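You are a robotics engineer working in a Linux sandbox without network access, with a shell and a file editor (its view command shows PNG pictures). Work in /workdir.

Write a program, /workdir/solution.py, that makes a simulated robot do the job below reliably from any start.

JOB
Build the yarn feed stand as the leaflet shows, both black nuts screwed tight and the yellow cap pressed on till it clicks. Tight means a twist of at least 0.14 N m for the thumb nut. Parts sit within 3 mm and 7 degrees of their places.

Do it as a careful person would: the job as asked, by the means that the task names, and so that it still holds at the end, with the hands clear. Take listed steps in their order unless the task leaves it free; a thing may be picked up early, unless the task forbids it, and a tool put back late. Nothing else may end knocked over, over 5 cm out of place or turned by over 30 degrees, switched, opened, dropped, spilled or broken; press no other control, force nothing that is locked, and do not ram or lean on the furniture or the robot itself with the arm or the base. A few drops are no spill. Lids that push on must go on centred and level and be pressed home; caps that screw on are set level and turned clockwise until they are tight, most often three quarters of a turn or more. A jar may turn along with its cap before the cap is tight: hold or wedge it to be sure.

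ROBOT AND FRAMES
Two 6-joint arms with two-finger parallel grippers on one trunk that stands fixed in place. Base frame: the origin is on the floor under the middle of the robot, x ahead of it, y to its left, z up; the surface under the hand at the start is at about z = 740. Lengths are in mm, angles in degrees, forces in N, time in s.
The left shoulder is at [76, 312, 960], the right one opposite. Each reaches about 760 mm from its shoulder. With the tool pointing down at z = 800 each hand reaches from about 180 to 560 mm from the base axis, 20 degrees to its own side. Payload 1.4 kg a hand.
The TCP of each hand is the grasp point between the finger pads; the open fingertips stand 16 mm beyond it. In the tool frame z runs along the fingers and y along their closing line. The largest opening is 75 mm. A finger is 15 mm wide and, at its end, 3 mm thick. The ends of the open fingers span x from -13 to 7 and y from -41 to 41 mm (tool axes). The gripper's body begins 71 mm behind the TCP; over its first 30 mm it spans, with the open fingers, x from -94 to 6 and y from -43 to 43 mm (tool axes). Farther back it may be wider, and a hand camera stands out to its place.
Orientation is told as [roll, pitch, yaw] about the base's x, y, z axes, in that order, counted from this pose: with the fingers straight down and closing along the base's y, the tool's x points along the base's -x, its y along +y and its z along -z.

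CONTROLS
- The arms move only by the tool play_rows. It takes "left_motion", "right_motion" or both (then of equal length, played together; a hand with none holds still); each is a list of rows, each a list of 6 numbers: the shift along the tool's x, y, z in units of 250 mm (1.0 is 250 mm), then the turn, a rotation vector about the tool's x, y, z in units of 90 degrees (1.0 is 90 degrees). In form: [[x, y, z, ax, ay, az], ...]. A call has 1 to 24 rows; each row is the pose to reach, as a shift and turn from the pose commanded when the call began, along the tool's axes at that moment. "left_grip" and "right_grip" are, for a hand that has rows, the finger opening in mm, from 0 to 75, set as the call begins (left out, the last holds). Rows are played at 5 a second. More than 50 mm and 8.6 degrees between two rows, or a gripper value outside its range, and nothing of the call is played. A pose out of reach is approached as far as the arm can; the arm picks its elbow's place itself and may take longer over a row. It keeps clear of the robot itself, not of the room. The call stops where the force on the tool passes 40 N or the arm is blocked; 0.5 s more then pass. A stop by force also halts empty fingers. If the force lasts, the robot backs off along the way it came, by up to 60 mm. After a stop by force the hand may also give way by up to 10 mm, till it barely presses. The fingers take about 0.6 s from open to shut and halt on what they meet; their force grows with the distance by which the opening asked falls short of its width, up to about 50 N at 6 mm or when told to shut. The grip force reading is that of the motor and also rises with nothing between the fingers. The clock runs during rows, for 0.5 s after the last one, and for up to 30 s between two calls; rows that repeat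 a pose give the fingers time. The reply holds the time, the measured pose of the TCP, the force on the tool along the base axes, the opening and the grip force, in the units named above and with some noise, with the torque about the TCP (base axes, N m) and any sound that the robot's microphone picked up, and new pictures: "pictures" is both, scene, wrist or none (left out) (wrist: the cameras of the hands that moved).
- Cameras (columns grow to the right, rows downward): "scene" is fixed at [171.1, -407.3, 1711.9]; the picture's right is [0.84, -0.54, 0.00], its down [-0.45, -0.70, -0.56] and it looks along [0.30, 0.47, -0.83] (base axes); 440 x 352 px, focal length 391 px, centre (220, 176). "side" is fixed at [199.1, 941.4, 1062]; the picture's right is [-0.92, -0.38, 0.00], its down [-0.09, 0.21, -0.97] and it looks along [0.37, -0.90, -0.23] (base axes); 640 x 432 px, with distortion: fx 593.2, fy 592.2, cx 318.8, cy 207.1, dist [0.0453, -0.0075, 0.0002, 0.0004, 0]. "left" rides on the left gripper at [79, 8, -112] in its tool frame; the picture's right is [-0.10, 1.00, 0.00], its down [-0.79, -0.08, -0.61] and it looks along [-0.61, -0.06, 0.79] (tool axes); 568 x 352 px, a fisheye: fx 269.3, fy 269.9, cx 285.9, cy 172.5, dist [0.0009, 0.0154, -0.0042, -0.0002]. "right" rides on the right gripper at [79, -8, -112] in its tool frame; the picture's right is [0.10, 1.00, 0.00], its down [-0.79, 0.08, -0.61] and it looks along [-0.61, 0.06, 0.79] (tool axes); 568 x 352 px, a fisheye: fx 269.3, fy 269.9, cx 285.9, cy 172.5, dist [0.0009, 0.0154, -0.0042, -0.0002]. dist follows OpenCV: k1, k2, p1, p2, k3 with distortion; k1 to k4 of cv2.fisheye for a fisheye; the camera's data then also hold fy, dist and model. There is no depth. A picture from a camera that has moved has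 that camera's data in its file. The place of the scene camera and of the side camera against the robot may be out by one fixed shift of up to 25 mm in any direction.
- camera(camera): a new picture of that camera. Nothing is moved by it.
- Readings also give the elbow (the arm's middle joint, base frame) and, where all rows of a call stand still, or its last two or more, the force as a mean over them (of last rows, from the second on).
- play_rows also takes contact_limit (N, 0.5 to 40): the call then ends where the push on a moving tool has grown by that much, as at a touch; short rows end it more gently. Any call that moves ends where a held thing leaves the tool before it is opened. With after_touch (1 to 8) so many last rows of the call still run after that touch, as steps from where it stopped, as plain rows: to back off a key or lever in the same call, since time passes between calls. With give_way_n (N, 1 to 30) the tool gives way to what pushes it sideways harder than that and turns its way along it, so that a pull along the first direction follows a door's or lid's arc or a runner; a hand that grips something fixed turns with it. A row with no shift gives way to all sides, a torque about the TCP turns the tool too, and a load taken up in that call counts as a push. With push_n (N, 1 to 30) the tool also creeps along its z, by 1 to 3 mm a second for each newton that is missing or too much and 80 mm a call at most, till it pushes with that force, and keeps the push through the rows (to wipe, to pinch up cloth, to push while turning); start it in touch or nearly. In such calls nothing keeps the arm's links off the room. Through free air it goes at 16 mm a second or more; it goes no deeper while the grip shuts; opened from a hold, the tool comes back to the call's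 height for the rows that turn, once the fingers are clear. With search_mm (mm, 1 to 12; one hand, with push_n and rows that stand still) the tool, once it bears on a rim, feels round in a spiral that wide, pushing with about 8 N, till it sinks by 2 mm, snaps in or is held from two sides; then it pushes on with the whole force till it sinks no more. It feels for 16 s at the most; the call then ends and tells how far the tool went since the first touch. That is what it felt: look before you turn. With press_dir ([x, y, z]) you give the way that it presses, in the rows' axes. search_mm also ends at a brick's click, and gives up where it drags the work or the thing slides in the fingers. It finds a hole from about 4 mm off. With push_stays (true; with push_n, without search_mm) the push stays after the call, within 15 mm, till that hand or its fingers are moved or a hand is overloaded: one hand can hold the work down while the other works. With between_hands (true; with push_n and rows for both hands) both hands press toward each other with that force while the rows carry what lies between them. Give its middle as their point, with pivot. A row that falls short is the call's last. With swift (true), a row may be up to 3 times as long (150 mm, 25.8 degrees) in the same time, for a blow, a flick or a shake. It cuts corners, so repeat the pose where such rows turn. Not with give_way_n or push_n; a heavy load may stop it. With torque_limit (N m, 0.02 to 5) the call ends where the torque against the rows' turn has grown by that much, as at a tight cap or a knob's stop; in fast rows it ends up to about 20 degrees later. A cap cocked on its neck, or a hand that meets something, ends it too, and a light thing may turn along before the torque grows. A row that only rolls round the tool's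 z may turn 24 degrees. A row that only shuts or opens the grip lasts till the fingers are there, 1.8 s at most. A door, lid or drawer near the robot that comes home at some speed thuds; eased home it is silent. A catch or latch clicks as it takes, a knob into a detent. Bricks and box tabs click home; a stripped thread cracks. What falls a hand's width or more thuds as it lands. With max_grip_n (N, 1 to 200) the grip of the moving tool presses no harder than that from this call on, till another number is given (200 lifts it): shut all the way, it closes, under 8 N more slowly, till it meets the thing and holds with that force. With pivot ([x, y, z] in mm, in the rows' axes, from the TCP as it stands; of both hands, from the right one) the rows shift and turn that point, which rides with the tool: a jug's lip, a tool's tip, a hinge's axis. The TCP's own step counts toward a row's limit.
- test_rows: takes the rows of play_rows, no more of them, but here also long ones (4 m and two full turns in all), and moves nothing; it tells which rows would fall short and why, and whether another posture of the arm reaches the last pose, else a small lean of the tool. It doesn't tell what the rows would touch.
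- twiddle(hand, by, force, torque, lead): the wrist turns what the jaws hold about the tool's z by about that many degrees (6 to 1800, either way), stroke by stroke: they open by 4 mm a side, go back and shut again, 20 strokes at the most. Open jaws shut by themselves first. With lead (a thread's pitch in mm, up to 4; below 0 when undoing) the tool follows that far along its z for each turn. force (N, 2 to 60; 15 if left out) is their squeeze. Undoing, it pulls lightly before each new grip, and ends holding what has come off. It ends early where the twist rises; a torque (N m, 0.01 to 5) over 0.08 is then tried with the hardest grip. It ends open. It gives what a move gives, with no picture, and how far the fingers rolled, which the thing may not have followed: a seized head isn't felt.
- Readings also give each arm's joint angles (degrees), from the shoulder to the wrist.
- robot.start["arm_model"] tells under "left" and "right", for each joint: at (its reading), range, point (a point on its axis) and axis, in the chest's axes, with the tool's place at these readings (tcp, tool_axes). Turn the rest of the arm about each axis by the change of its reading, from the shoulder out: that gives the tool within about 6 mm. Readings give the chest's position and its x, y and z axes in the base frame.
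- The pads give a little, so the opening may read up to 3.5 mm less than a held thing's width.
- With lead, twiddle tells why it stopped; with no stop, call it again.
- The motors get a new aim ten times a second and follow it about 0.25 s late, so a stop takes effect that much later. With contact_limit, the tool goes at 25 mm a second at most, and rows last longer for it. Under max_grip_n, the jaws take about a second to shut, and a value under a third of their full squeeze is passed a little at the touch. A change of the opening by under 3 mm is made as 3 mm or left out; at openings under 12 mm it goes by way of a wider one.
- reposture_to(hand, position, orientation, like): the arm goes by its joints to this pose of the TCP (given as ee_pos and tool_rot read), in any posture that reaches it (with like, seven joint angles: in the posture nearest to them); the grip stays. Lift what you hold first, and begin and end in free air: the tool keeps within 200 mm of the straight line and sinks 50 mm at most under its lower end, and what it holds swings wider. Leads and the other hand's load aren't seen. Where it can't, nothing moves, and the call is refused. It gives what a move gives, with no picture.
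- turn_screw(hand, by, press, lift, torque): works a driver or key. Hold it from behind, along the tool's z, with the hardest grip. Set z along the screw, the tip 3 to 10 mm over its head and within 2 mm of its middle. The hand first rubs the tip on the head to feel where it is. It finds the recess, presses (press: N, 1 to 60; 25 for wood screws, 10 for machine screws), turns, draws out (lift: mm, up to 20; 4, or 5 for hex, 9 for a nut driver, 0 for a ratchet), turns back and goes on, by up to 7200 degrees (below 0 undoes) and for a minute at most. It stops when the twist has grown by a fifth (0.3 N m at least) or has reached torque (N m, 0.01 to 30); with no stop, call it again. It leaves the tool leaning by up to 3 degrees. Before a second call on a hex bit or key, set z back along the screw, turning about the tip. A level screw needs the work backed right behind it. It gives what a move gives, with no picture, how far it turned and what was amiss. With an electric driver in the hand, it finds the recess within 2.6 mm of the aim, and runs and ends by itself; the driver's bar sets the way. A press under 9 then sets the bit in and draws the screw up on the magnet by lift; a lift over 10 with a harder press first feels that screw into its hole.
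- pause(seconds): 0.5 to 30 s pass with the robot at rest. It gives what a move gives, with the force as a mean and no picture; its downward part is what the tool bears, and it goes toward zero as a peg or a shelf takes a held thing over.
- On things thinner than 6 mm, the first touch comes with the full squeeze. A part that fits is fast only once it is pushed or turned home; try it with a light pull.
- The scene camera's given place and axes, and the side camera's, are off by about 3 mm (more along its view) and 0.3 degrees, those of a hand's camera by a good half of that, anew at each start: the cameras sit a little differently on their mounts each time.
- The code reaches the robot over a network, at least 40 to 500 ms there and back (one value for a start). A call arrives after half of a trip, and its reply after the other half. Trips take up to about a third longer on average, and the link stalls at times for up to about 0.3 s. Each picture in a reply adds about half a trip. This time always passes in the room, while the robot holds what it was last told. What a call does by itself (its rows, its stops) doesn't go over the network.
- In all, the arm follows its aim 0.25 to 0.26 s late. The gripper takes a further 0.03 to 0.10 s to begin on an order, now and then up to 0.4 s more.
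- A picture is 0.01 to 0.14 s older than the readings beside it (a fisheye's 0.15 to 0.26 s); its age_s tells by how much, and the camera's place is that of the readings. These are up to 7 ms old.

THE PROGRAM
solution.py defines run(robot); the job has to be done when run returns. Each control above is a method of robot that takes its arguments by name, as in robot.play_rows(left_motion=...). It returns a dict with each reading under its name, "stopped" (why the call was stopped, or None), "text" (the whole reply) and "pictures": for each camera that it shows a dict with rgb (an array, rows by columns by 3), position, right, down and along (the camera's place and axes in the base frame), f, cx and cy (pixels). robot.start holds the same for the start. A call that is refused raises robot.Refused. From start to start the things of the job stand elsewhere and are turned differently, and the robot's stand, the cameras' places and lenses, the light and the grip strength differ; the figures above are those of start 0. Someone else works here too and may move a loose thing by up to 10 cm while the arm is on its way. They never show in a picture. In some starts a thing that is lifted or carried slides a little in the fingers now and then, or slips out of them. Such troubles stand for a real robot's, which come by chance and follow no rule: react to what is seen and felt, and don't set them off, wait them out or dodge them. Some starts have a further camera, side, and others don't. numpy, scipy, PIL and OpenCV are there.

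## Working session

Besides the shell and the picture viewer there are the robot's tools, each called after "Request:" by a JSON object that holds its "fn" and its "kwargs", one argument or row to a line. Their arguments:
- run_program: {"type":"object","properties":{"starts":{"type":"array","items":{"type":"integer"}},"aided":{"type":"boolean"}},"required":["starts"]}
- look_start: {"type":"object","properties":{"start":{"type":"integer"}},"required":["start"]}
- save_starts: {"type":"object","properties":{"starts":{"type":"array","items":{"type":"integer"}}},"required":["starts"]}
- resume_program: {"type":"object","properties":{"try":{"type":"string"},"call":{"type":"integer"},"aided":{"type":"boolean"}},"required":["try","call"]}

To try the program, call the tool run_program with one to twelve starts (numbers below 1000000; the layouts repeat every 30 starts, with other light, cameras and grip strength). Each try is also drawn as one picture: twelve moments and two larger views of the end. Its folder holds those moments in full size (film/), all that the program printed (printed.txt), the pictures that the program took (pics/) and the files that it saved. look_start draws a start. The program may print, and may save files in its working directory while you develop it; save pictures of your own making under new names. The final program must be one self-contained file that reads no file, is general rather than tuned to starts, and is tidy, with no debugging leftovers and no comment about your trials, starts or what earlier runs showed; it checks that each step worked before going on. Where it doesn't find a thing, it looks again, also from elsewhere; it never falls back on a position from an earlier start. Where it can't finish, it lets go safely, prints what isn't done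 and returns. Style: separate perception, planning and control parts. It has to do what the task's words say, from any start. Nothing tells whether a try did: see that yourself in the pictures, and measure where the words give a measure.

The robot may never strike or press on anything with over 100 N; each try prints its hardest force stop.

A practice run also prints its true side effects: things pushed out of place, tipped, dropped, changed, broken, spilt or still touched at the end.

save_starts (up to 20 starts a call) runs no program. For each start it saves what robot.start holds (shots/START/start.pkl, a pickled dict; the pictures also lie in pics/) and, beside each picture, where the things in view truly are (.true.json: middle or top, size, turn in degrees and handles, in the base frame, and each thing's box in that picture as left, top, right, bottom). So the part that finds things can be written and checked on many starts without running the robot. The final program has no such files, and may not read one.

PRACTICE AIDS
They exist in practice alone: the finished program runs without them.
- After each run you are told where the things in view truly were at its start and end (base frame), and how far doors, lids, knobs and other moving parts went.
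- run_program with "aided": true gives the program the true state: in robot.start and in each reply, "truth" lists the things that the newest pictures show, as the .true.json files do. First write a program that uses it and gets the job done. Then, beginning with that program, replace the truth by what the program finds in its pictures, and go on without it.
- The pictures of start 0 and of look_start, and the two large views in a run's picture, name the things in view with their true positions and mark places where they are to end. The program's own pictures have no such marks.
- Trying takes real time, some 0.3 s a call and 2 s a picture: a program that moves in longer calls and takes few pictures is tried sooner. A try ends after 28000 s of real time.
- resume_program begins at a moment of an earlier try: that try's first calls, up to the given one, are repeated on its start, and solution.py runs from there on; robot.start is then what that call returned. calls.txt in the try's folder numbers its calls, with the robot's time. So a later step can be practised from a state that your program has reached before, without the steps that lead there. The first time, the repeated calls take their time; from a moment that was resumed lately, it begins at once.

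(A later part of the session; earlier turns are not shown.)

```bash
cd /workdir && sed -n 481,700p src/c_*.py; cat src/d_*.py
```

```text
        sight_line = sight / np.linalg.norm(sight)
        others = [(back, solid) for back, solid in others
                  if np.linalg.norm(np.cross(solid.centre - back[:3, 3], back[:3, :3] @ sight_line))
                  < solid.radius + 1.3 * thing.shape.size + 30]
        match = Match(view, thing.shape, frame, slope @ self.belief.cov @ slope.T + play, others)
        match.search()
        match.refine()
        return match

    def accept(self, thing, match):
        fitted, rest = match.measured

        def predict():
            frame, slope = self.relation(thing, match.view.hand)
            return slope, untwist(invert(frame) @ fitted) + rest

        self.belief.fuse(predict, match.information)

    def rematch(self, thing, match):
        """Tries whether the thing fits clearly better if it has shifted."""
        play = thing.play()
        wider = self.match(thing, match.view, play)
        if wider.confirmed() and wider.edge_share > max(0.7, match.edge_share + 0.15 * (match.surprise < 40)):
            thing.loosen(play)
            return wider
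        return match

    def track(self, view):
        """Updates the known things. Gives True for those seen, False for those that should have been."""
        result = {}
        for thing in self.things:
            if thing.known and self.in_sight(thing, view):
                match = self.match(thing, view)
                if match.doubtful():
                    match = self.rematch(thing, match)
                if match.confirmed():
                    self.accept(thing, match)
                    result[thing] = True
                elif match.visible() and match.exposure > 0.5:
                    result[thing] = False
                    if thing.loose() and match.absent():
                        thing.lose()
        return result

    @staticmethod
    def in_sight(thing, view):
        points = apply(invert(view.hand.camera) @ thing.pose, thing.shape.inside)
        return view.shows(view.project(points)).mean() > 0.1 and np.linalg.norm(points, axis=1).min() < 650

    def support(self, places):
        """Height of the surface at these places: the table, a strip or the base plate."""
        heights = np.full(len(places), TABLE_Z)
        for thing in self.all("strip") + self.all("base"):
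            if thing.known:
                slab = thing.shape.solids[0]
                over = (np.abs(apply(invert(thing.pose), places)[:, :2]) < slab.corners.max(0)[:2]).all(1)
                heights[over] = TABLE_Z + slab.corners[:, 2].max()
        return heights

    def candidates(self, shape, view, loose):
        """Upright poses at which the view has the shape's colour inside its outline and not round it."""
        colour, camera = view.colour(shape.colour), view.hand.camera
        pixels = np.argwhere(colour > 0.6)[:, ::-1]
        rays = view.rays(pixels) @ camera[:3, :3].T
        rays = rays[(rays[:, 2] < -0.3) & view.shows(pixels)]
        if len(rays) < 15:
            return []
        rays = rays[RANDOM.integers(len(rays), size=5000)]
        yaws = RANDOM.uniform(0, shape.period, len(rays))
        points = (rotation(np.outer(yaws, UP)) @ RANDOM.choice(shape.inside, len(rays))[..., None])[..., 0]
        heights = TABLE_Z
        for _ in range(2):
            places = camera[:3, 3] + rays * ((heights + points[:, 2] - camera[2, 3]) / rays[:, 2])[:, None] - points
            heights = self.support(places) if loose else heights
        frames = upright(places, yaws)[(places[:, 0] > 150) & (places[:, 0] < 880) & (np.abs(places[:, 1]) < 600)]
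        inside, around = (colour[view.index(view.project(apply(invert(camera) @ frames, points[:50])))].mean(1)
                          for points in (shape.inside, shape.around))
        merit, found = inside - around, []
        while len(found) < 6 and len(merit) and merit.max() > 0.2:
            found.append(frames[merit.argmax()])
            near = np.linalg.norm(frames[:, :3, 3] - found[-1][:3, 3], axis=1) < max(12, 0.3 * shape.size)
            merit[near & (frames[:, :3, 0] @ found[-1][:3, 0] > (0.9 if shape.period > np.pi else -2))] = 0
        return found

    def free(self, thing, frame):
        """Whether the thing would stand clear of all known things there."""
        points = apply(frame, thing.shape.inside)
        return all((solid.distance(apply(invert(place), points)) < 0).mean() < 0.1
                   for place, solid in self.solids([other for other in self.things if thing in (other, other.parent)]))

    def discover(self, thing, view):
        """Looks all over the view for a thing whose place is not known."""
        shape, rated = thing.shape, []
        loose = thing.kind not in FIXTURES
        sway = 2 + shape.size / 14
        cov = spread((sway, sway, 0.2), (0, 0, 6 * DEG * bool(shape.period)))
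        for frame in self.candidates(shape, view, loose):
            thing.put(None, frame, cov)
            match = self.match(thing, view)
            if match.convincing() and self.free(thing, view.hand.camera @ match.frame):
                rated.append((match.edge_share + match.contrast / 2, frame, match))
        thing.known = False
        if rated:
            _, frame, match = max(rated, key=lambda entry: entry[0])
            thing.put(None, frame, 4 * cov)
            self.accept(thing, match)
        return thing.known

    def discover_mast(self, view):
        """The mast has no colour to go by, so it is looked for in its block and in the socket."""
        mast = self.one("mast")
        for kind, foot in (("block", (0, 0, MAST_IN_BLOCK)), ("base", (*SOCKET, PLATE_TOP + 1))):
            if self.one(kind).known:
                mast.put(self.one(kind), shift(*foot), spread(0.3, DEG))
                if mast.last_seen is None and kind == "block":
                    return
                match = self.match(mast, view)
                if match.confirmed() and match.length > 150 and match.edge_share > 0.75:
                    return self.accept(mast, match)
        mast.known = False

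    def relocate(self, fixture, view):
        """A fixture that does not show where it stood may have been moved; if it is not found, it stays."""
        frame, state = fixture.local, (self.belief.mean.copy(), self.belief.cov.copy())
        if not self.discover(fixture, view):
            fixture.local, fixture.known, (self.belief.mean, self.belief.cov) = frame, True, state

    def survey(self, view):
        """Tracks what is known and looks for the rest: first the base, then what the parts lie on."""
        seen = self.track(view)
        for thing in seen:
            if thing.kind in FIXTURES and not seen[thing]:
                self.relocate(thing, view)
        for kind in KIT:
            first = {"base": [], "strip": self.all("base")}.get(kind, self.all("base") + self.all("strip"))
            for thing in self.all(kind):
                if not thing.known and all(other.known for other in first):
                    if not self.discover(thing, view):
                        break
                    seen[thing] = True
        if not self.one("mast").known:
            self.discover_mast(view)
        return seen


# ======================================================================================
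# Planning
# ======================================================================================

class Trouble(Exception):
    """A step has not gone as planned."""


class BadGrip(Trouble):
    """A part has to be put down and taken anew."""


def tilted(tilt):
    """The tool's turn with its fingers pointing down and, by the tilt, outward along x."""
    return rotation(np.multiply.outer(tilt, [0, -1, 0])) @ TOOL_DOWN


def pad_grip(tilt, height, pad=(1, 0, 9)):
    """The tool's pose in a thing's frame with the given point of the pads on its axis at that height."""
    return pose(tilted(tilt), height * UP - tilted(tilt) @ pad)


def low_grip(tilt, lift=0.0):
    """The tool's pose in a flat thing's frame with the fingertips level with its underside."""
    grip = pad_grip(tilt, 0)
    return shift(z=lift - apply(grip, FINGERTIP)[2]) @ grip


def flat_grip(along, heading, upper):
    """The tool's pose in the bar's frame, lying level with one finger over the bar and one under it."""
    turn = rotation(heading * UP) @ rotation([upper * np.pi / 2, 0, 0]) @ tilted(np.pi / 2)
    return pose(turn, [along, 0, SHAPES["guide bar"].height / 2] - turn @ [-1, 0, 4])


class Handling:
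    """How a kind of part is held: its grips, its width, the squeeze, and whether the tips go down to the ground."""

    def __init__(self, grips, width, squeeze, grounded=False, opening=None):
        self.grips, self.width, self.squeeze, self.grounded = np.array(grips), width, squeeze, grounded
        self.opening = opening or min(75.0, width + (16 if width < 36 else 30))


def handling_of(thing):
    if thing.kind == "mast":
        return Handling([pad_grip(tilt * DEG, 128, (-6, 0, -4)) for tilt in range(30, 81, 5)], 18, 60)
    if thing.kind.endswith("cone"):
        return Handling([pad_grip(tilt * DEG, 66, (-3, 0, 0)) for tilt in range(20, 81, 5)], 42, 22)
    if thing.kind == "guide bar":
        grips = [upright([along, 0, 0], askew * DEG) @ low_grip(tilt * DEG) for along, askew, tilt
                 in product((-40, -18, 18, 40), (0, -12, 12, -24, 24, -36, 36), range(-20, 46, 8))]
        return Handling(grips, 23.8, 60, True, 54)
    lift = 3.0 if thing.kind == "cap" else 0.0
    return Handling([low_grip(tilt * DEG, lift) for tilt in range(0, 51, 5)], 2 * thing.shape.radius, 25, not lift)


BAR_BY_FACES = Handling([flat_grip(along, side * (90 + heading) * DEG, upper) for along, side, heading, upper
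                         in product((-58, -36, 36, 58), (-1, 1), range(-40, 41, 20), (-1, 1))], 12.3, 60, opening=40)


def askew(grip, shape):
    """By how much the fingers turn a thing with flat sides as they shut on it."""
    return wrap(np.arctan2(-grip[..., 0, 1], grip[..., 1, 1]), shape.period) if shape.period else 0.0


def gripper(tool, opening):
    """Centres and radii of the balls that fill a gripper at this pose."""
    return apply(tool, GRIPPER_BALLS[:, :3] + np.outer(GRIPPER_BALLS[:, 4], [0, opening / 2, 0])), GRIPPER_BALLS[:, 3]


def gap(balls, others):
    """The gap between each of some sets of balls and one other set."""
    (centres, radii), (theirs, their_radii) = balls, others
    return ((cdist(centres.reshape(-1, 3), theirs) - their_radii).min(1).reshape(centres.shape[:-1]) - radii).min(-1)


class Place:
    """Where a part goes: on an upright axis of its carrier, entering at one height and resting at another."""

    def __init__(self, name, side, carrier, at, mouth, rest, tip=None):
        self.name, self.side, self.carrier, self.at = name, side, carrier, at
        self.mouth, self.rest, self.tip = mouth, rest, tip or mouth

    def frame(self, height):
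        return self.carrier.pose @ shift(*self.at, height)

    def offset(self, thing):
        """The thing's foot, seen from where it is to rest."""
        return (invert(self.frame(self.rest)) @ thing.pose)[:3, 3]

    def height(self, thing):
        return self.rest + self.offset(thing)[2]


class Planner:
    """Finds joint angles and routes for one arm."""

    EASY = np.radians([[-80, -20, 35, -78, 20, -100], [80, 90, 150, 78, 160, 100]])  # joint ranges for detours

    def __init__(self, world, side):
        self.world, self.hand, self.chain = world, world.hands[side], world.hands[side].chain
        self.other = next(hand for hand in world.hands.values() if hand is not self.hand)
        self.outward = 1 if side == "left" else -1

    def bearing(self, place):
        """The direction from the arm's foot to a place."""
        offset = np.asarray(place)[..., :2] - self.chain.points[0, :2]
        return np.arctan2(offset[..., 1], offset[..., 0])

    def solve(self, tools, near=None, slack=0.0, reserve=1.0):
        """Joint readings at which the tool truly is at these poses, and which of them are well in reach."""
        if near is None:
            near = np.zeros(tools.shape[:-2] + (6,)) + np.radians([0, 50, 65, 35, 90, 0])
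            near[..., 0] = self.bearing(tools[..., :3, 3]) * self.chain.axes[0, 2]
        joints, miss = self.chain.solve(tools, near, lambda q: self.hand.tool_at(q, slack))
        room = np.minimum(joints - self.chain.limits[0], self.chain.limits[1] - joints).min(-1)
        return joints, (miss < 0.5) & (room > reserve * 6 * DEG) & (joints[..., 2] > reserve * 22 * DEG)

    def balls(self, hand, joints, opening):
        """Centres and radii of the balls that fill an arm and what it holds."""
        local, radii = gripper(np.eye(4), opening)
        if thing := self.world.held(hand):
            corners = np.vstack([solid.corners for solid in thing.shape.solids] + [thing.shape.inside[:40]])
            local = np.vstack([local, apply(invert(hand.pose) @ thing.pose, corners)])
            radii = np.pad(radii, (0, len(corners)))
        points = hand.chain.skeleton(hand.links(joints, 0.0))[0]
        forearm = points[..., 2:3, :] + np.linspace(0, 1, 6)[:, None] * (points[..., 3:4, :] - points[..., 2:3, :])
        return np.concatenate([apply(hand.tool_at(joints), local), forearm], -2), np.r_[radii, [42] * 6]

    def clearance(self, joints, opening=None, working=False):
        """For each posture, the gap to the nearest thing, the table and (less a margin) the other arm.

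        At work the other arm will make way, and the fingertips and the held thing may touch what they work on.
        """
        centres, radii = self.balls(self.hand, joints, self.hand.opening if opening is None else opening)
        tips, load = working & (radii < 3.6), working & (radii == 0)
        gaps = np.minimum(centres[..., 2] - TABLE_Z + 100 * tips, TRUNK.distance(centres))
        for thing in self.world.standing():
            frame, ground = thing.pose, thing.kind in FIXTURES or (bool(thing.place) and thing.shape.height < 20)
            near = np.linalg.norm(centres - apply(frame, thing.shape.centre), axis=-1) < thing.shape.size + radii + 60
            near &= ~(tips if ground else load)
            if near.any():
                points = apply(invert(frame), centres[near])
                gaps[near] = np.min([gaps[near]] + [solid.distance(points) for solid in thing.shape.solids], axis=0)
        gaps = (gaps - radii).min(-1)
        if not working:
            theirs = self.balls(self.other, self.other.joints, self.other.opening)
            gaps = np.minimum(gaps, gap((centres, radii), theirs) - 15)
        return gaps

    def cost(self, tools, opening):
        """For each tool pose a cost that is low where the arm has room and is at ease."""
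        joints, reached = self.solve(tools)
        cost = np.full(reached.shape, np.inf)
        if reached.any():
            q = joints[reached]
            gaps = self.clearance(q, opening, working=True)
            cost[reached] = (np.where(gaps < 0.5, np.inf, 3 * np.maximum(0, 1 - gaps / 10) ** 2)
                             + (q[:, 5] / (80 * DEG)) ** 2 + ((q[:, 4] - 90 * DEG) / (40 * DEG)) ** 2
                             + np.maximum(0, (55 * DEG - q[:, 2]) / (20 * DEG)) ** 2
                             + np.maximum(0, (np.abs(q[:, 3]) - 72 * DEG) / (8 * DEG)) ** 2)
        return cost

    def turned(self, shape, frame):
        """The frame at each yaw at which the shape looks the same; round shapes get yaws that suit the arm."""
        if shape.period:
            return frame @ upright([0, 0, 0], np.arange(0, 2 * np.pi - 0.1, shape.period))
        return frame @ upright([0, 0, 0], self.bearing(frame[:3, 3]) - yaw_of(frame) + np.arange(-50, 51, 10) * DEG)

    def holding_cost(self, frames, grips, rise, opening):
        """For each grip and frame, the cost of holding a thing there and so much higher."""
        tools = np.array([[shift(z=height) @ frames @ grip for height in (0, rise)] for grip in grips])
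        return self.cost(tools, opening).max(1)

    def placing_cost(self, frames, grips, place, opening):
        return self.holding_cost(frames, grips, place.tip - place.rest + 5, opening)

    def grasp(self, thing, handling, place=None):
        """The best grip for taking the thing and for putting it in its place, and that grip's cost."""
        here, grips = self.turned(thing.shape, thing.pose), handling.grips
        taking = self.holding_cost(here, grips, 30, handling.opening)
        cost = (taking.min(1) + (np.arccos(-grips[:, 2, 2]) / (70 * DEG)) ** 2
                + (askew(grips, thing.shape) / (20 * DEG)) ** 2 + (apply(grips, FINGERTIP)[:, 0] / 70) ** 2)
        if place:
            there = self.turned(thing.shape, place.frame(place.rest))
            cost += self.placing_cost(there, grips, place, handling.opening).min(1)
        best = cost.argmin()
        return invert(thing.pose) @ here[taking[best].argmin()] @ grips[best], cost[best]

    def facing(self, thing, handling, place):
        """The held thing's best yaw at its place, as a turn from the carrier's axes."""
        grip, rest = invert(thing.pose) @ self.hand.pose, place.frame(place.rest)
        there = self.turned(thing.shape, rest)
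        if not thing.shape.period:
            there = there @ upright([0, 0, 0], np.pi / 2 - np.arctan2(grip[1, 1], grip[0, 1]))
        costs = self.placing_cost(there, [grip], place, handling.opening)[0]
        if not np.isfinite(costs.min()):
            raise BadGrip(f"the {thing.kind} cannot be brought to its place with this grip")
        return invert(rest) @ there[costs.argmin()]

    def stroke(self, axis, grips, opening):
        """The grip that can turn a thing farthest about the z of a frame, and the yaws at the stroke's ends."""
        best = (-1, None, 0.0, 0.0)
        for grip in grips:
            middle = self.bearing(axis[:3, 3]) - yaw_of(axis) + np.pi / 2 - np.arctan2(grip[1, 1], grip[0, 1])
            yaws = middle + np.arange(-100, 101, 10) * DEG
            easy = self.holding_cost(axis @ upright([0, 0, 0], yaws), [grip], 8, opening)[0] < 3.0
            bounds = np.flatnonzero(np.diff(np.r_[False, easy, False])).reshape(-1, 2)
            for first, after in bounds:
                best = max(best, (after - first, grip, yaws[after - 1], yaws[first]), key=lambda entry: entry[0])
        if best[0] < 4:
            raise BadGrip("there is no room to turn the nut")
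        return best[1:]

    def meeting(self, giver, thing, handling, place):
        """Where the other arm should hold the thing for this one to take it over, and this one's grip."""
        held, grips = invert(thing.pose) @ giver.hand.pose, handling.grips
        there = self.turned(thing.shape, place.frame(place.rest))
        room = np.array([gap(gripper(grip, 64), gripper(held, 44)) for grip in grips])
        placing = (self.placing_cost(there, grips, place, handling.opening).min(1) + (grips[:, 0, 3] / 70) ** 2
                   + np.where(room < 12, np.inf, np.maximum(0, 1 - room / 25)))
        spots = product((300, 360, 420), (-60, 20, 100, 180), TABLE_Z + np.array([110, 160, 210]), range(0, 360, 20))
        frames = np.array([upright(spot[:3], spot[3] * DEG) for spot in spots])
        giving = giver.cost(frames @ held, giver.hand.opening)
        giving[np.isfinite(giving)] += 5 * np.maximum(0, 1 - self.room_round(thing, frames[np.isfinite(giving)]) / 60)
        frames, giving = frames[giving < 5], giving[giving < 5]
        grips, placing = grips[np.argsort(placing)[:12]], np.sort(placing)[:12]
        tools = np.array([[frames @ grip @ shift(z=-back) for back in (0, 55)] for grip in grips])
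        cost = self.cost(tools, 75).max(1) + giving + 2 * placing[:, None]
        for i, k in zip(*np.unravel_index(np.argsort(cost, axis=None)[:300], cost.shape)):
            if np.isfinite(cost[i, k]):
                mine = self.balls(self.hand, self.solve(tools[i, :, k])[0], 64)
                centres, radii = self.balls(giver.hand, giver.solve(frames[k] @ held)[0], 44)
                if gap(mine, (centres[radii > 0], radii[radii > 0])).min() > 12:
                    return frames[k], grips[i]
        raise BadGrip(f"the hands cannot pass on the {thing.kind} with this grip")

    def room_round(self, thing, frames):
        """The gap between a thing at each of these poses and all others."""
        points = apply(frames, thing.shape.inside)
        return np.min([solid.distance(apply(invert(frame), points)).min(-1)
                       for frame, solid in self.world.solids([thing])], axis=0)

    def detour(self, ends):
        """Random corners: backing off from the start, swinging round, and coming forward to the goal."""
        rises, backs = (np.outer(RANDOM.uniform(0, 120, 2), UP) for _ in range(2))
        clear, reached = self.solve(upright(rises) @ self.hand.tool_at(ends) @ upright(-backs), ends, reserve=0.4)
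        first, last = np.where(reached[:, None], clear, ends)
        between = RANDOM.dirichlet([2, 2, 1]) @ [first, last, self.home()] + RANDOM.normal(0, 10 * DEG, 6)
        return np.array([first, np.clip(between, *self.EASY), last])

    def spare_room(self, corners):
        """By how much a path has more room than it needs; it needs less where its ends are near things."""
        path = np.vstack([corners[0], self.steps(corners, 12, 4 * DEG)])
        gaps = self.clearance(path)
        way = np.r_[0, np.linalg.norm(np.diff(self.chain.forward(path)[:, :3, 3], axis=0), axis=1)].cumsum()
        return (gaps - np.minimum(28, np.minimum(gaps[0] + 0.2 * way, gaps[-1] + 0.2 * (way[-1] - way)) - 1)).min()

    def route(self, goal):
        """Corners of a clear path through joint space: straight, or lifted, or else found by trial."""
        ends, lifts = np.array([self.hand.joints, goal]), np.radians(np.outer([0, 4, 8, 13, 20, 28], [0, -1, 0, 0, 0, 0]))
        plain = [ends + lift for lift in lifts] + [np.insert(ends + lift, 1, self.home(), 0) for lift in lifts[1:]]
        most, best = -np.inf, None
        for attempt in range(300):
            if attempt < len(plain):
                corners = plain[attempt]
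            elif attempt < 40 or attempt % 2:
                corners = self.detour(ends)
            else:
                corners, k = best.copy(), RANDOM.integers(len(best))
                corners[k] = np.clip(corners[k] + RANDOM.normal(0, 5 * DEG, 6), *self.EASY)
            spare = self.spare_room([ends[0], *corners, goal])
            if spare > most:
                most, best = spare, corners
            if most >= -max(0, attempt - 10) / 15:
                return [*best, goal]
        raise Trouble(f"there is no clear route for the {self.hand.side} arm")

    def steps(self, corners, length, angle, least=0):
        """Joint angles along the corners, so dense that the tool moves and turns no more than given."""
        corners = np.array(corners)
        tools = self.chain.forward(np.linspace(corners[:-1], corners[1:], 7))
        moves = untwist(invert(tools[:-1]) @ tools[1:])
        counts = 6 * np.maximum(np.linalg.norm(moves[..., :3], axis=-1) / length,
                                np.linalg.norm(moves[..., 3:], axis=-1) / angle).max(0)
        path = [np.linspace(start, end, max(least, int(np.ceil(count))) + 1)[1:]
                for (start, end), count in zip(pairwise(corners), counts)]
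        return np.vstack(path) if sum(map(len, path)) else corners[-1:]

    def home(self):
        """A folded posture, high and to the arm's own side."""
        return np.radians([0, 5, 100, 70, 90, 0])

    def viewpoint(self, target, across=None, distance=200.0, height=50.0):
        """A posture whose camera has a free, near view of the target, if asked across another line of sight."""
        joints = np.radians(RANDOM.uniform([-35, -5, 40, -30, 55, -35], [35, 75, 135, 80, 125, 35], (12000, 6)))
        joints[:, 0] += self.bearing(target) * self.chain.axes[0, 2]
        tools = self.hand.tool_at(joints)
        cameras = tools @ self.hand.mounting
        sight, local = target - cameras[:, :3, 3], apply(invert(cameras), target)
        length = np.linalg.norm(sight, axis=1)
        sideways, downward = np.arctan2(local[:, 0], local[:, 2]), np.arctan2(local[:, 1], local[:, 2])
        dip = np.arcsin(-sight[:, 2] / length)
        cost = np.abs(length - distance) / 100 + ((dip - (30 if across is not None else 50) * DEG) / (20 * DEG)) ** 2
        if across is not None:
            cost += 2 * (sight[:, :2] @ across[:2] / np.linalg.norm(sight[:, :2], axis=1) / np.linalg.norm(across[:2])) ** 2
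        clear = (np.abs(sideways) < 40 * DEG) & (downward > -26 * DEG) & (downward < np.abs(sideways) * 0.7 - 17 * DEG)
        clear &= (tools[:, 2, 3] > TABLE_Z + height) & (tools[:, 0, 3] < LEAFLET_X)
        order = np.argsort(np.where(clear, cost, np.inf))[:min(250, clear.sum())]
        cost = cost[order] + 5 * np.maximum(0, 1 - self.clearance(joints[order]) / 45)
        for frame, solid in self.world.solids([thing for thing in self.world.things if thing.held_by()]):
            back = invert(frame)
            rays = -sight[order] / length[order, None] @ back[:3, :3].T
            cost += 2 * (np.abs(solid.hit(apply(back, target), rays) - 130) < 105)
        return joints[order[cost.argmin()]]
```

```bash
cd /workdir && cat src/e_*.py; cat dev/harness.py dev/exp12.py dev/build.py dev/ed.py dev/st.py dev/ov.py dev/replay.py
```

```text
# ======================================================================================
# Control
# ======================================================================================

class Arm:
    """Moves one arm by joint angles. Each joint trails its aim by its friction, which is allowed for."""

    ROW_UNITS = np.repeat([250.0, np.pi / 2], 3)
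    LAG = np.radians([0.35, 1.3, 0.75, 0.8, 0.65, 0.55])
    STIFFNESS = np.array([80.0, 80.0, 80.0, 10.0, 10.0, 10.0])  # N m per radian
    SHOULDER = np.eye(6)[1]

    def __init__(self, rig, side):
        self.rig, self.side = rig, side
        self.hand, self.plan = rig.world.hands[side], Planner(rig.world, side)
        self.chain = self.hand.chain
        self.command, self.aim = read_tool(rig.robot.start, side), self.chain.rest
        self.read(rig.robot.start)
        # Every fine move ends with the joints running in these senses, their aims so far ahead.
        self.senses = np.array([self.plan.outward, 1, -1, -1, self.plan.outward, 1])
        self.lead = self.senses * self.LAG

    def read(self, reply):
        self.joint_angles = reply[self.side + "_joint angles"]
        self.measured = read_tool(reply, self.side)
        joints = self.chain.solve(self.measured, np.radians(self.joint_angles)[Chain.JOINTS])[0]
        self.hand.moved(joints, self.aim, reply[self.side + "_gripper_width"])
        self.force = np.array(reply.get(self.side + "_mean force", reply[self.side + "_ft_force"]))
        self.torque = np.array(reply[self.side + "_wrist_torque"])

    def play(self, aims, opening=None, **options):
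        """Plays one row for each of the joint aims, or more where one would be too long."""
        if opening is not None:
            options[self.side + "_grip"] = float(np.clip(opening, 0, 75))
        scale = 3 if options.get("swift") else 1
        aims = self.plan.steps([self.aim, *aims], 46 * scale, 8 * DEG * scale, least=1)
        for first in range(0, len(aims), 24):
            part = aims[first:first + 24]
            tools = self.chain.forward(part)
            options[self.side + "_motion"] = (untwist(invert(self.command) @ tools) / self.ROW_UNITS).tolist()
            reply = self.rig.play_rows(**options)
            self.command, self.aim = tools[-1], part[-1]
            self.rig.read(reply)
            short = "out of reach" in reply["text"]
            if short or reply["stopped"]:
                for arm in self.rig.arms.values():
                    arm.regain()
                return reply["stopped"] or "a pose was out of reach"
        return None

    def regain(self):
        """After a call that has ended early the commanded pose is unknown, so it is set to the measured one."""
        self.command, self.aim = self.measured, self.hand.joints
        turn = Rotation.from_matrix(self.measured[:3, :3] @ TOOL_DOWN).as_euler("xyz", degrees=True)
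        with suppress(self.rig.robot.Refused):
            self.rig.read(self.rig.robot.reposture_to(hand=self.side, position=self.measured[:3, 3].tolist(),
                                                      orientation=turn.tolist(), like=list(self.joint_angles)))

    def check(self, stopped):
        if stopped:
            raise Trouble(f"the {self.side} arm did not finish a move: {stopped}")

    def follow(self, corners, pace=35.0, rest=2, **options):
        """Runs the aim through the corners at so many mm a row."""
        path = list(self.plan.steps([self.aim, *corners], pace, min(pace / 5, 7) * DEG))
        self.check(self.play(path + path[-1:] * rest, **options))

    def leading(self, start, end):
        """The aim that takes the joints from the start to the end against their friction."""
        return end + self.LAG * np.clip((end - start) / (0.4 * DEG), -1, 1)

    def travel(self, goal, **options):
        legs = [(a, b) for a, b in pairwise([self.hand.joints] + self.plan.route(goal)) if np.abs(b - a).max() > 1e-6]
        self.follow([self.leading(a, b) for a, b in legs] or [self.aim], **options)

    def grip(self, opening, **options):
        self.play([self.aim] * 2, opening, **options)

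    def run_in(self, goal, point=(0, 0, 0)):
        """A turn of every joint, each in its usual sense, that brings a point of the tool straight down."""
        slope = self.chain.jacobian(goal, point)[:3] * self.senses * DEG * np.array([[2.0], [2.0], [0.25]])
        usual = [0.7, 3.2, 1.0, 1.0, 1.3, 1.2]
        fit = lsq_linear(np.vstack([slope, np.eye(6)]), np.r_[0, 0, -6, usual], (0.6, 5))
        return fit.x * self.senses * DEG

    def settle(self, goal, point=(0, 0, 0), learn=True, **options):
        """Backs off upward and runs in to the goal, always alike, so that the joints trail alike."""
        back, end = goal - self.run_in(goal, point) - self.senses * self.LAG, goal + self.lead
        path = list(self.plan.steps([self.aim, back], 22, 4 * DEG)) + [back] * 2
        path += list(np.linspace(back, end, 7)[1:]) + [end] * 2 + [goal + self.lead / 3] * 2
        self.check(self.play(path, **options))
        if learn and np.abs(goal - self.hand.joints).max() < 1.5 * DEG:
            change = self.lead + 0.3 * (goal - self.hand.joints) - self.senses * self.LAG
            self.lead = self.senses * self.LAG + np.clip(change, -0.6 * DEG, 0.6 * DEG)

    def ease(self, **options):
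        """Takes the strain off the arm where it stands."""
        self.follow([self.hand.joints], pace=15, **options)

    def reach(self, tool):
        """The readings at which a fine move leaves the tool truly at this pose."""
        joints, reached = self.plan.solve(tool, slack=-np.clip(self.lead, -0.45 * DEG, 0.45 * DEG), reserve=0.4)
        if not reached:
            raise Trouble(f"a pose is out of the {self.side} arm's reach")
        return joints

    def trace(self, tools, rest=2, **options):
        """Plays one row for each of these poses of the tool."""
        joints = [self.hand.joints]
        for tool in tools:
            joints.append(self.plan.solve(tool, joints[-1], self.hand.slack)[0])
        aims = [self.leading(joints[max(0, i - 2)], joints[i]) for i in range(1, len(joints))]
        first = joints[0] + 0.7 * (aims[min(1, len(aims) - 1)] - joints[min(2, len(aims))])
        path = list(self.plan.steps([self.aim, first], 25, 7 * DEG)) + aims
        return self.play(path + path[-1:] * rest, **options)

    def glide(self, tool, pace=10.0, **options):
        """Takes the tool along a straight line to a nearby pose."""
        way = untwist(invert(self.hand.pose) @ tool)
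        count = int(max(np.linalg.norm(way[:3]) / pace, np.linalg.norm(way[3:]) / (4 * DEG))) + 1
        self.check(self.trace(self.hand.pose @ twist(np.outer(np.arange(1, count + 1) / count, way)), **options))

    def orbit(self, axis, grip, start, end, step=12 * DEG, **options):
        """Turns a grip about the z of a frame, from one yaw to another, slowing toward both ends."""
        times = np.linspace(0, 1, int(abs(end - start) / step) + 3)[1:]
        yaws = start + (end - start) * (times - 0.7 * np.sin(2 * np.pi * times) / (2 * np.pi))
        return self.trace(axis @ upright([0, 0, 0], yaws) @ grip, swift=True, **options)

    def steer(self, tool, **options):
        """Glides to a pose and then makes up for what the joints have trailed."""
        self.glide(tool, **options)
        for _ in range(2):
            if np.linalg.norm((tool - self.hand.pose)[:3, 3]) > 3:
                joints, goal = self.hand.joints, self.plan.solve(tool, self.hand.joints, self.hand.slack)[0]
                aims = np.array([self.aim + goal - joints, self.leading(joints, goal)])
                self.follow([np.where(goal > joints, aims.max(0), aims.min(0))], pace=10)

    def rise(self, height):
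        self.steer(shift(z=height) @ self.hand.pose, pace=7.0)

    def back_off(self, length):
        self.glide(self.hand.pose @ shift(z=-length))

    def swing(self, point):
        """How a point of the base frame that rides with the tool moves as the shoulder alone turns downward."""
        return self.chain.jacobian(self.hand.joints, apply(invert(self.hand.pose), point))[:3, 1]

    def dip(self, angle):
        """Turns the shoulder alone; the other joints' friction keeps them where they are."""
        self.follow([self.hand.joints + (angle + self.LAG) * self.SHOULDER], pace=3.0)

    def bearing_down(self, point, force):
        """The aim with which a point of the base frame, riding with the tool, presses with this force."""
        slope = self.chain.jacobian(self.hand.joints, apply(invert(self.hand.pose), point))[:3] / 1000
        return self.hand.joints + self.LAG * self.SHOULDER + np.asarray(force) @ slope / self.STIFFNESS

    def rub(self, point, towards, press, widest):
        """Bears down lightly at a point while a growing force to the side goes round, to feel for a way in."""
        turns = np.arange(21) * 2 * np.pi / 7 + RANDOM.uniform(0, 2 * np.pi)
        sizes = np.linspace(0.4, 1, len(turns)) * widest
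        forces = np.c_[sizes * np.cos(turns), sizes * np.sin(turns), np.full(len(turns), -press)]
        joints = self.hand.joints
        centring = self.plan.solve(shift(*(towards - point)[:2]) @ self.hand.pose, joints, self.hand.slack)[0] - joints
        aims = list(self.bearing_down(point, np.vstack([forces, [[0, 0, -press]], [[0, 0, -0.5]] * 2])) + centring)
        self.check(self.play(aims, swift=True))


class Rig:
    """The robot with both arms and the picture of the world that its readings and cameras feed."""

    def __init__(self, robot):
        self.robot, self.world = robot, World(robot.start)
        self.arms = {side: Arm(self, side) for side in self.world.hands}
        self.clicks = 0

    def other(self, arm):
        return next(other for other in self.arms.values() if other is not arm)

    def play_rows(self, **arguments):
        try:
            return self.robot.play_rows(**arguments)
        except self.robot.Refused as refusal:
            raise Trouble(f"a move was refused: {refusal}") from refusal

    def read(self, reply):
        for arm in self.arms.values():
            arm.read(reply)
        self.clicks += any(sound in reply.get("heard", "") for sound in ("click", "snap"))

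    def views(self, *arms):
        """Pictures from these hands, taken once they are at rest."""
        reply = self.play_rows(pictures="wrist", **{arm.side + "_motion": [[0.0] * 6] * 2 for arm in arms})
        self.read(reply)
        return [View(reply["pictures"][arm.side], arm.hand) for arm in arms]

    def look(self, *arms):
        """Updates the world. Gives True for things seen, False for those only missed."""
        seen = {}
        for view in self.views(*arms):
            for thing, found in self.world.survey(view).items():
                seen[thing] = found or seen.get(thing, False)
        return seen
import pickle,time,os,traceback,io,zlib,base64
np.set_printoptions(precision=2,suppress=True,linewidth=200)
CUR=[None]; RIG=[None]; TRACE={}; _NF=[]
def note(*w):
    if not _NF: _NF.append(open('notes.txt','w'))
    print('[%d %.0f]'%(CUR[0].n,CUR[0].t),*w,file=_NF[0],flush=True)
class Logged:
    def __init__(s,robot): s.r=robot; s.start=robot.start; s.log=[]; s.Refused=robot.Refused; s.n=0; s.t=0; s.first=0
    def __getattr__(s,name):
        if name.startswith('__') or name=='r': raise AttributeError(name)
        def f(**k):
            r=getattr(s.r,name)(**k); s.n=getattr(s.r,'at',None) if REPLAY else s.n+1; s.log.append((name,k,r)); s.t=r.get('time_s',s.t)
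            RANDOM.bit_generator.state=np.random.default_rng(s.n).bit_generator.state
            if r.get('stopped'): note('STOPPED',r['stopped'][:70])
            if r.get('heard'): note('HEARD',r['heard'])
            for l in r['text'].split('\n'):
                if 'out of reach' in l: note('SHORT',l)
            return r
        return f
    def save(s): pickle.dump((s.start,s.log),open('log.pkl','wb')); open('first.txt','w').write(str(s.first))
REPLAY=False
def run(robot):
    robot=Logged(robot); CUR[0]=robot
    try: experiment(robot)
    except Exception: print(traceback.format_exc()[-600:]); note('CRASH',traceback.format_exc())
    if not REPLAY: robot.save()
_read=Rig.read
def _rd(self,reply): _read(self,reply); RIG[0]=self
Rig.read=_rd
_lose=Thing.lose
def _ls(self): note('LOST',self.kind,self.pose[:3,3].round()); _lose(self)
Thing.lose=_ls
_disc=World.discover
def _dc(self,thing,view,*a,**k):
    r=_disc(self,thing,view,*a,**k)
    if r and CUR[0].n>12: note('FOUND',thing.kind,thing.pose[:3,3].round())
    return r
World.discover=_dc
_rem=World.rematch
def _rm(self,thing,match):
    r=_rem(self,thing,match)
    if r is not match: note('shifted',match.view.hand.side,thing.kind,(untwist(invert(r.prior)@r.frame)*[1,1,1,57,57,57]).round(1),'%.2f %.0f -> %.2f %.0f'%(match.edge_share,match.surprise,r.edge_share,r.surprise))
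    return r
World.rematch=_rm
class _Pk(pickle.Pickler):
    def persistent_id(s,o):
        if isinstance(o,type) and globals().get(o.__name__) is o: return ('c',o.__name__)
        if isinstance(o,Logged): return ('r',0)
        if isinstance(o,Shape): return ('s',[k for k,v in SHAPES.items() if v is o][0])
class _Un(pickle.Unpickler):
    def persistent_load(s,p): return globals()[p[1]] if p[0]=='c' else CUR[0] if p[0]=='r' else SHAPES[p[1]]
def checkpoint(job,name=''):
    if not REPLAY: _Pk(open('ck_%d.pkl'%CUR[0].n,'wb')).dump((CUR[0].n,job,RANDOM.bit_generator.state))
    note('checkpoint',name)
CKPT=None
def restore():
    n,job,RANDOM.bit_generator.state=_Un(io.BytesIO(zlib.decompress(base64.b64decode(CKPT)))).load(); CUR[0].n=CUR[0].first=n; return job
STEPS=range(15)
def experiment(robot):
    if CKPT: j=restore()
    else:
        j=Job(robot); j.survey(); j.steps=[j.steps[i] for i in STEPS]
    while j.steps:
        kind,side,place,fit=j.steps[0]
        checkpoint(j,kind+' '+side)
        for k in range(4):
            try:
                if k: j.recover(put_down=bad)
                fit(j.choose(kind,side,place),place); break
            except Trouble as t:
                print('[%d]'%robot.n,kind,str(t)[:60]); note('TROUBLE',kind,t)
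                if k==3: return
                bad=isinstance(t,BadGrip)
        j.steps.pop(0)
    j.retire(*j.arms.values()); note('DONE')
"""build.py [dev file | RUN:CALL ...] : concatenates src/*.py (+ dev extras, + a checkpoint) into solution.py"""
import glob,sys,zlib,base64
src=''.join(open(f).read() for f in sorted(glob.glob('/workdir/src/*.py')))
open('/workdir/dev/lib.py','w').write(src)
if len(sys.argv)>1 and sys.argv[1]=='lib': sys.exit()
for f in sys.argv[1:]:
    if ':' in f:
        r,n=f.split(':'); d=sorted(glob.glob('/workdir/runs/'+r+'*'))[-1]
        src+='\nCKPT=%r\n'%base64.b64encode(zlib.compress(open(d+'/ck_%s.pkl'%n,'rb').read()))
    else: src+='\n\n'+open('/workdir/dev/'+f).read()
open('/workdir/solution.py','w').write(src)
def sub(f,a,b,n=1):
    import glob
    f=glob.glob('/workdir/src/'+f+'*')[0]
    s=open(f).read(); assert s.count(a)>=1,(f,a); assert n!=1 or s.count(a)==1,(f,a,s.count(a)); open(f,'w').write(s.replace(a,b))
def cut(f,a,b,new):
    """replace from the start of a up to (not including) b"""
    import glob
    f=glob.glob('/workdir/src/'+f+'*')[0]
    s=open(f).read(); assert s.count(a)==1,(f,a,s.count(a)); i=s.index(a); j=s.index(b,i+1) if b else len(s); open(f,'w').write(s[:i]+new+s[j:])
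"""st.py RUNPREFIX : per-step effort (lands/rubs), tighten readings, press force, odd events"""
import sys,glob,re
for d in sorted(glob.glob('/workdir/runs/'+sys.argv[1]+'*')):
    steps=[]; odd={}
    for l in open(d+'/notes.txt'):
        w=l.split('] ',1)[-1].strip()
        if w.startswith('checkpoint') and w.split()[-1] in('left','right'): steps.append(dict(k=w.split()[1][:2],land=0,ten=0,tight=[],press=0))
        if not steps: continue
        s=steps[-1]
        if w.startswith('land'): s['land']+=1
        if w.startswith('tenon'): s['ten']+=1
        if w.startswith('press'): s['press']=w.split()[1]
        if w.startswith('tighten'): s['tight'].append(max(map(float,re.findall(r'-?\d\.\d*',w))))
        for k in('STOPPED','SHORT','LOST','TROUBLE','CRASH','DONE'):
            if w.startswith(k): odd[k]=odd.get(k,0)+1
        if w.startswith('HEARD'): odd[w[6:]]=odd.get(w[6:],0)+1
    print(d.split('start')[-1],' '.join('%s%d'%(s['k'],s['land'])+('t%d'%s['ten'] if s['ten'] else '')+(str(s['tight']).replace(' ','').replace('0.','.') if s['tight'] else '')+('p%s'%s['press'] if s['press'] else '') for s in steps),' '.join('%s:%d'%(k[:5],v) for k,v in odd.items()))
"""ov.py RUN FROMCK CALL[:side][@x,y,w] ... : replays run from checkpoint and draws the model after each of these calls -> tmp/m.png"""
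import sys,glob,pickle,os,time,io
os.environ['OMP_NUM_THREADS']=os.environ['OPENBLAS_NUM_THREADS']='1'
import numpy as np,cv2
d=sorted(glob.glob('/workdir/runs/'+sys.argv[1]+'*'))[-1]
S,LOG=pickle.load(open(d+'/log.pkl','rb'))
G={}; os.makedirs('/tmp/rp',exist_ok=True); os.chdir('/tmp/rp')
exec(compile(open(os.environ.get('SOL',d+'/solution.py')).read(),'solution.py','exec'),G)
ck=int(sys.argv[2]); first=int(open(d+'/first.txt').read()) if os.path.exists(d+'/first.txt') else 0; G['REPLAY']=True
want=[]
for a in sys.argv[3:]:
    a,_,c=a.partition('@'); n,_,s=a.partition(':'); want.append((int(n),s,[int(v) for v in c.split(',')] if c else None))
class End(BaseException): pass
class Fake:
    class Refused(Exception): pass
    start=S; n=at=max(ck,first)
    def __getattr__(s,name):
        def f(**k):
            while k.get('pictures') and s.n-first<len(LOG) and not LOG[s.n-first][1].get('pictures'): s.n+=1
            if s.n>=max(w[0] for w in want) or s.n-first>=len(LOG): raise End
            if k.get('pictures') or not LOG[s.n-first][1].get('pictures'): s.n+=1
            s.at=s.n; return LOG[s.n-first-1][2]
        return f
if ck:
    import zlib,base64
    G['CKPT']=base64.b64encode(zlib.compress(open(d+'/ck_%d.pkl'%ck,'rb').read()))
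ims=[]; fake=Fake()
W=G['World']; sv=W.survey; acc=W.accept
def accept(self,thing,m):
    b=thing.pose; acc(self,thing,m)
    if any(w[0]==fake.n for w in want): print(fake.n,m.view.hand.side,thing.kind,'share %.2f %.2f len %d sur %.0f'%(m.edge_share,m.colour_share,m.length,getattr(m,'surprise',0)),'moved',(G['untwist'](G['invert'](b)@thing.pose)*[1,1,1,57,57,57]).round(1))
W.accept=accept
def survey(self,view):
    r=sv(self,view)
    for n,s,c in want:
        if n==fake.n and s in('',view.hand.side[0]):
            im=(np.clip(view.rgb/1.9,0,1)**.8*255).astype(np.uint8)[...,::-1]
            x,y,w=c or (284,176,568); h=w*352//568; sc=640/w
            x,y=567-x,351-y
            M=np.array([[-sc,0,320+sc*x],[0,-sc,198+sc*y]]); big=cv2.warpAffine(im,M,(640,396),flags=cv2.INTER_CUBIC)
            for t in self.things:
                if t.known:
                    cam=view.hand.camera; fr=G['invert'](cam)@t.pose
                    others=[(G['invert'](p)@cam,so) for p,so in self.solids([t])+[q for h_ in self.hands.values() for q in h_.solids()]]
                    m=G['Match'](view,t.shape,fr,None,others)
                    for p in view.project(G['apply'](fr,m.edges[:,:3])):
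                        cv2.circle(big,tuple((M@np.r_[p,1]*8).astype(int)),6,{True:(0,255,255),False:(0,0,255),None:(255,0,255)}[r.get(t)],-1,cv2.LINE_AA,3)
            cv2.putText(big,'%d %s'%(n,view.hand.side),(5,18),0,.6,(0,255,255),2); ims.append(big)
    return r
W.survey=survey
if os.environ.get('PRE'): exec(os.environ['PRE'],G)
try: G['run'](fake)
except End: pass
cols=2
while len(ims)%cols: ims.append(ims[0]*0)
if ims: cv2.imwrite('/workdir/tmp/m.png',np.vstack([np.hstack(ims[i:i+cols]) for i in range(0,len(ims),cols)]))
if os.environ.get('POST'): G['LOG']=LOG; exec(os.environ['POST'],G)
"""replay.py RUN [code to run at the end]: runs solution.py against a run's logged replies"""
import sys,glob,pickle,os,time
os.environ['OMP_NUM_THREADS']=os.environ['OPENBLAS_NUM_THREADS']='1'
d=sorted(glob.glob('/workdir/runs/'+sys.argv[1]+'*'))[-1]
S,LOG=pickle.load(open(d+'/log.pkl','rb'))
class End(BaseException): pass
class Fake:
    class Refused(Exception): pass
    start=S; n=0; stop=int(os.environ.get('STOP',len(LOG)))
    def __getattr__(s,name):
        def f(**k):
            if s.n>=s.stop: raise End
            r=LOG[s.n][2]; s.n+=1; return r
        return f
os.makedirs('/tmp/rp',exist_ok=True); os.chdir('/tmp/rp')
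G={}; exec(compile(open(os.environ.get('SOL','/workdir/solution.py')).read(),'solution.py','exec'),G)
if os.environ.get('PRE'): exec(os.environ['PRE'],G)
t=time.time()
try: G['run'](Fake())
except End: print('log ended',round(time.time()-t),'s')
if len(sys.argv)>2: G['LOG']=LOG; exec(sys.argv[2],G)
```

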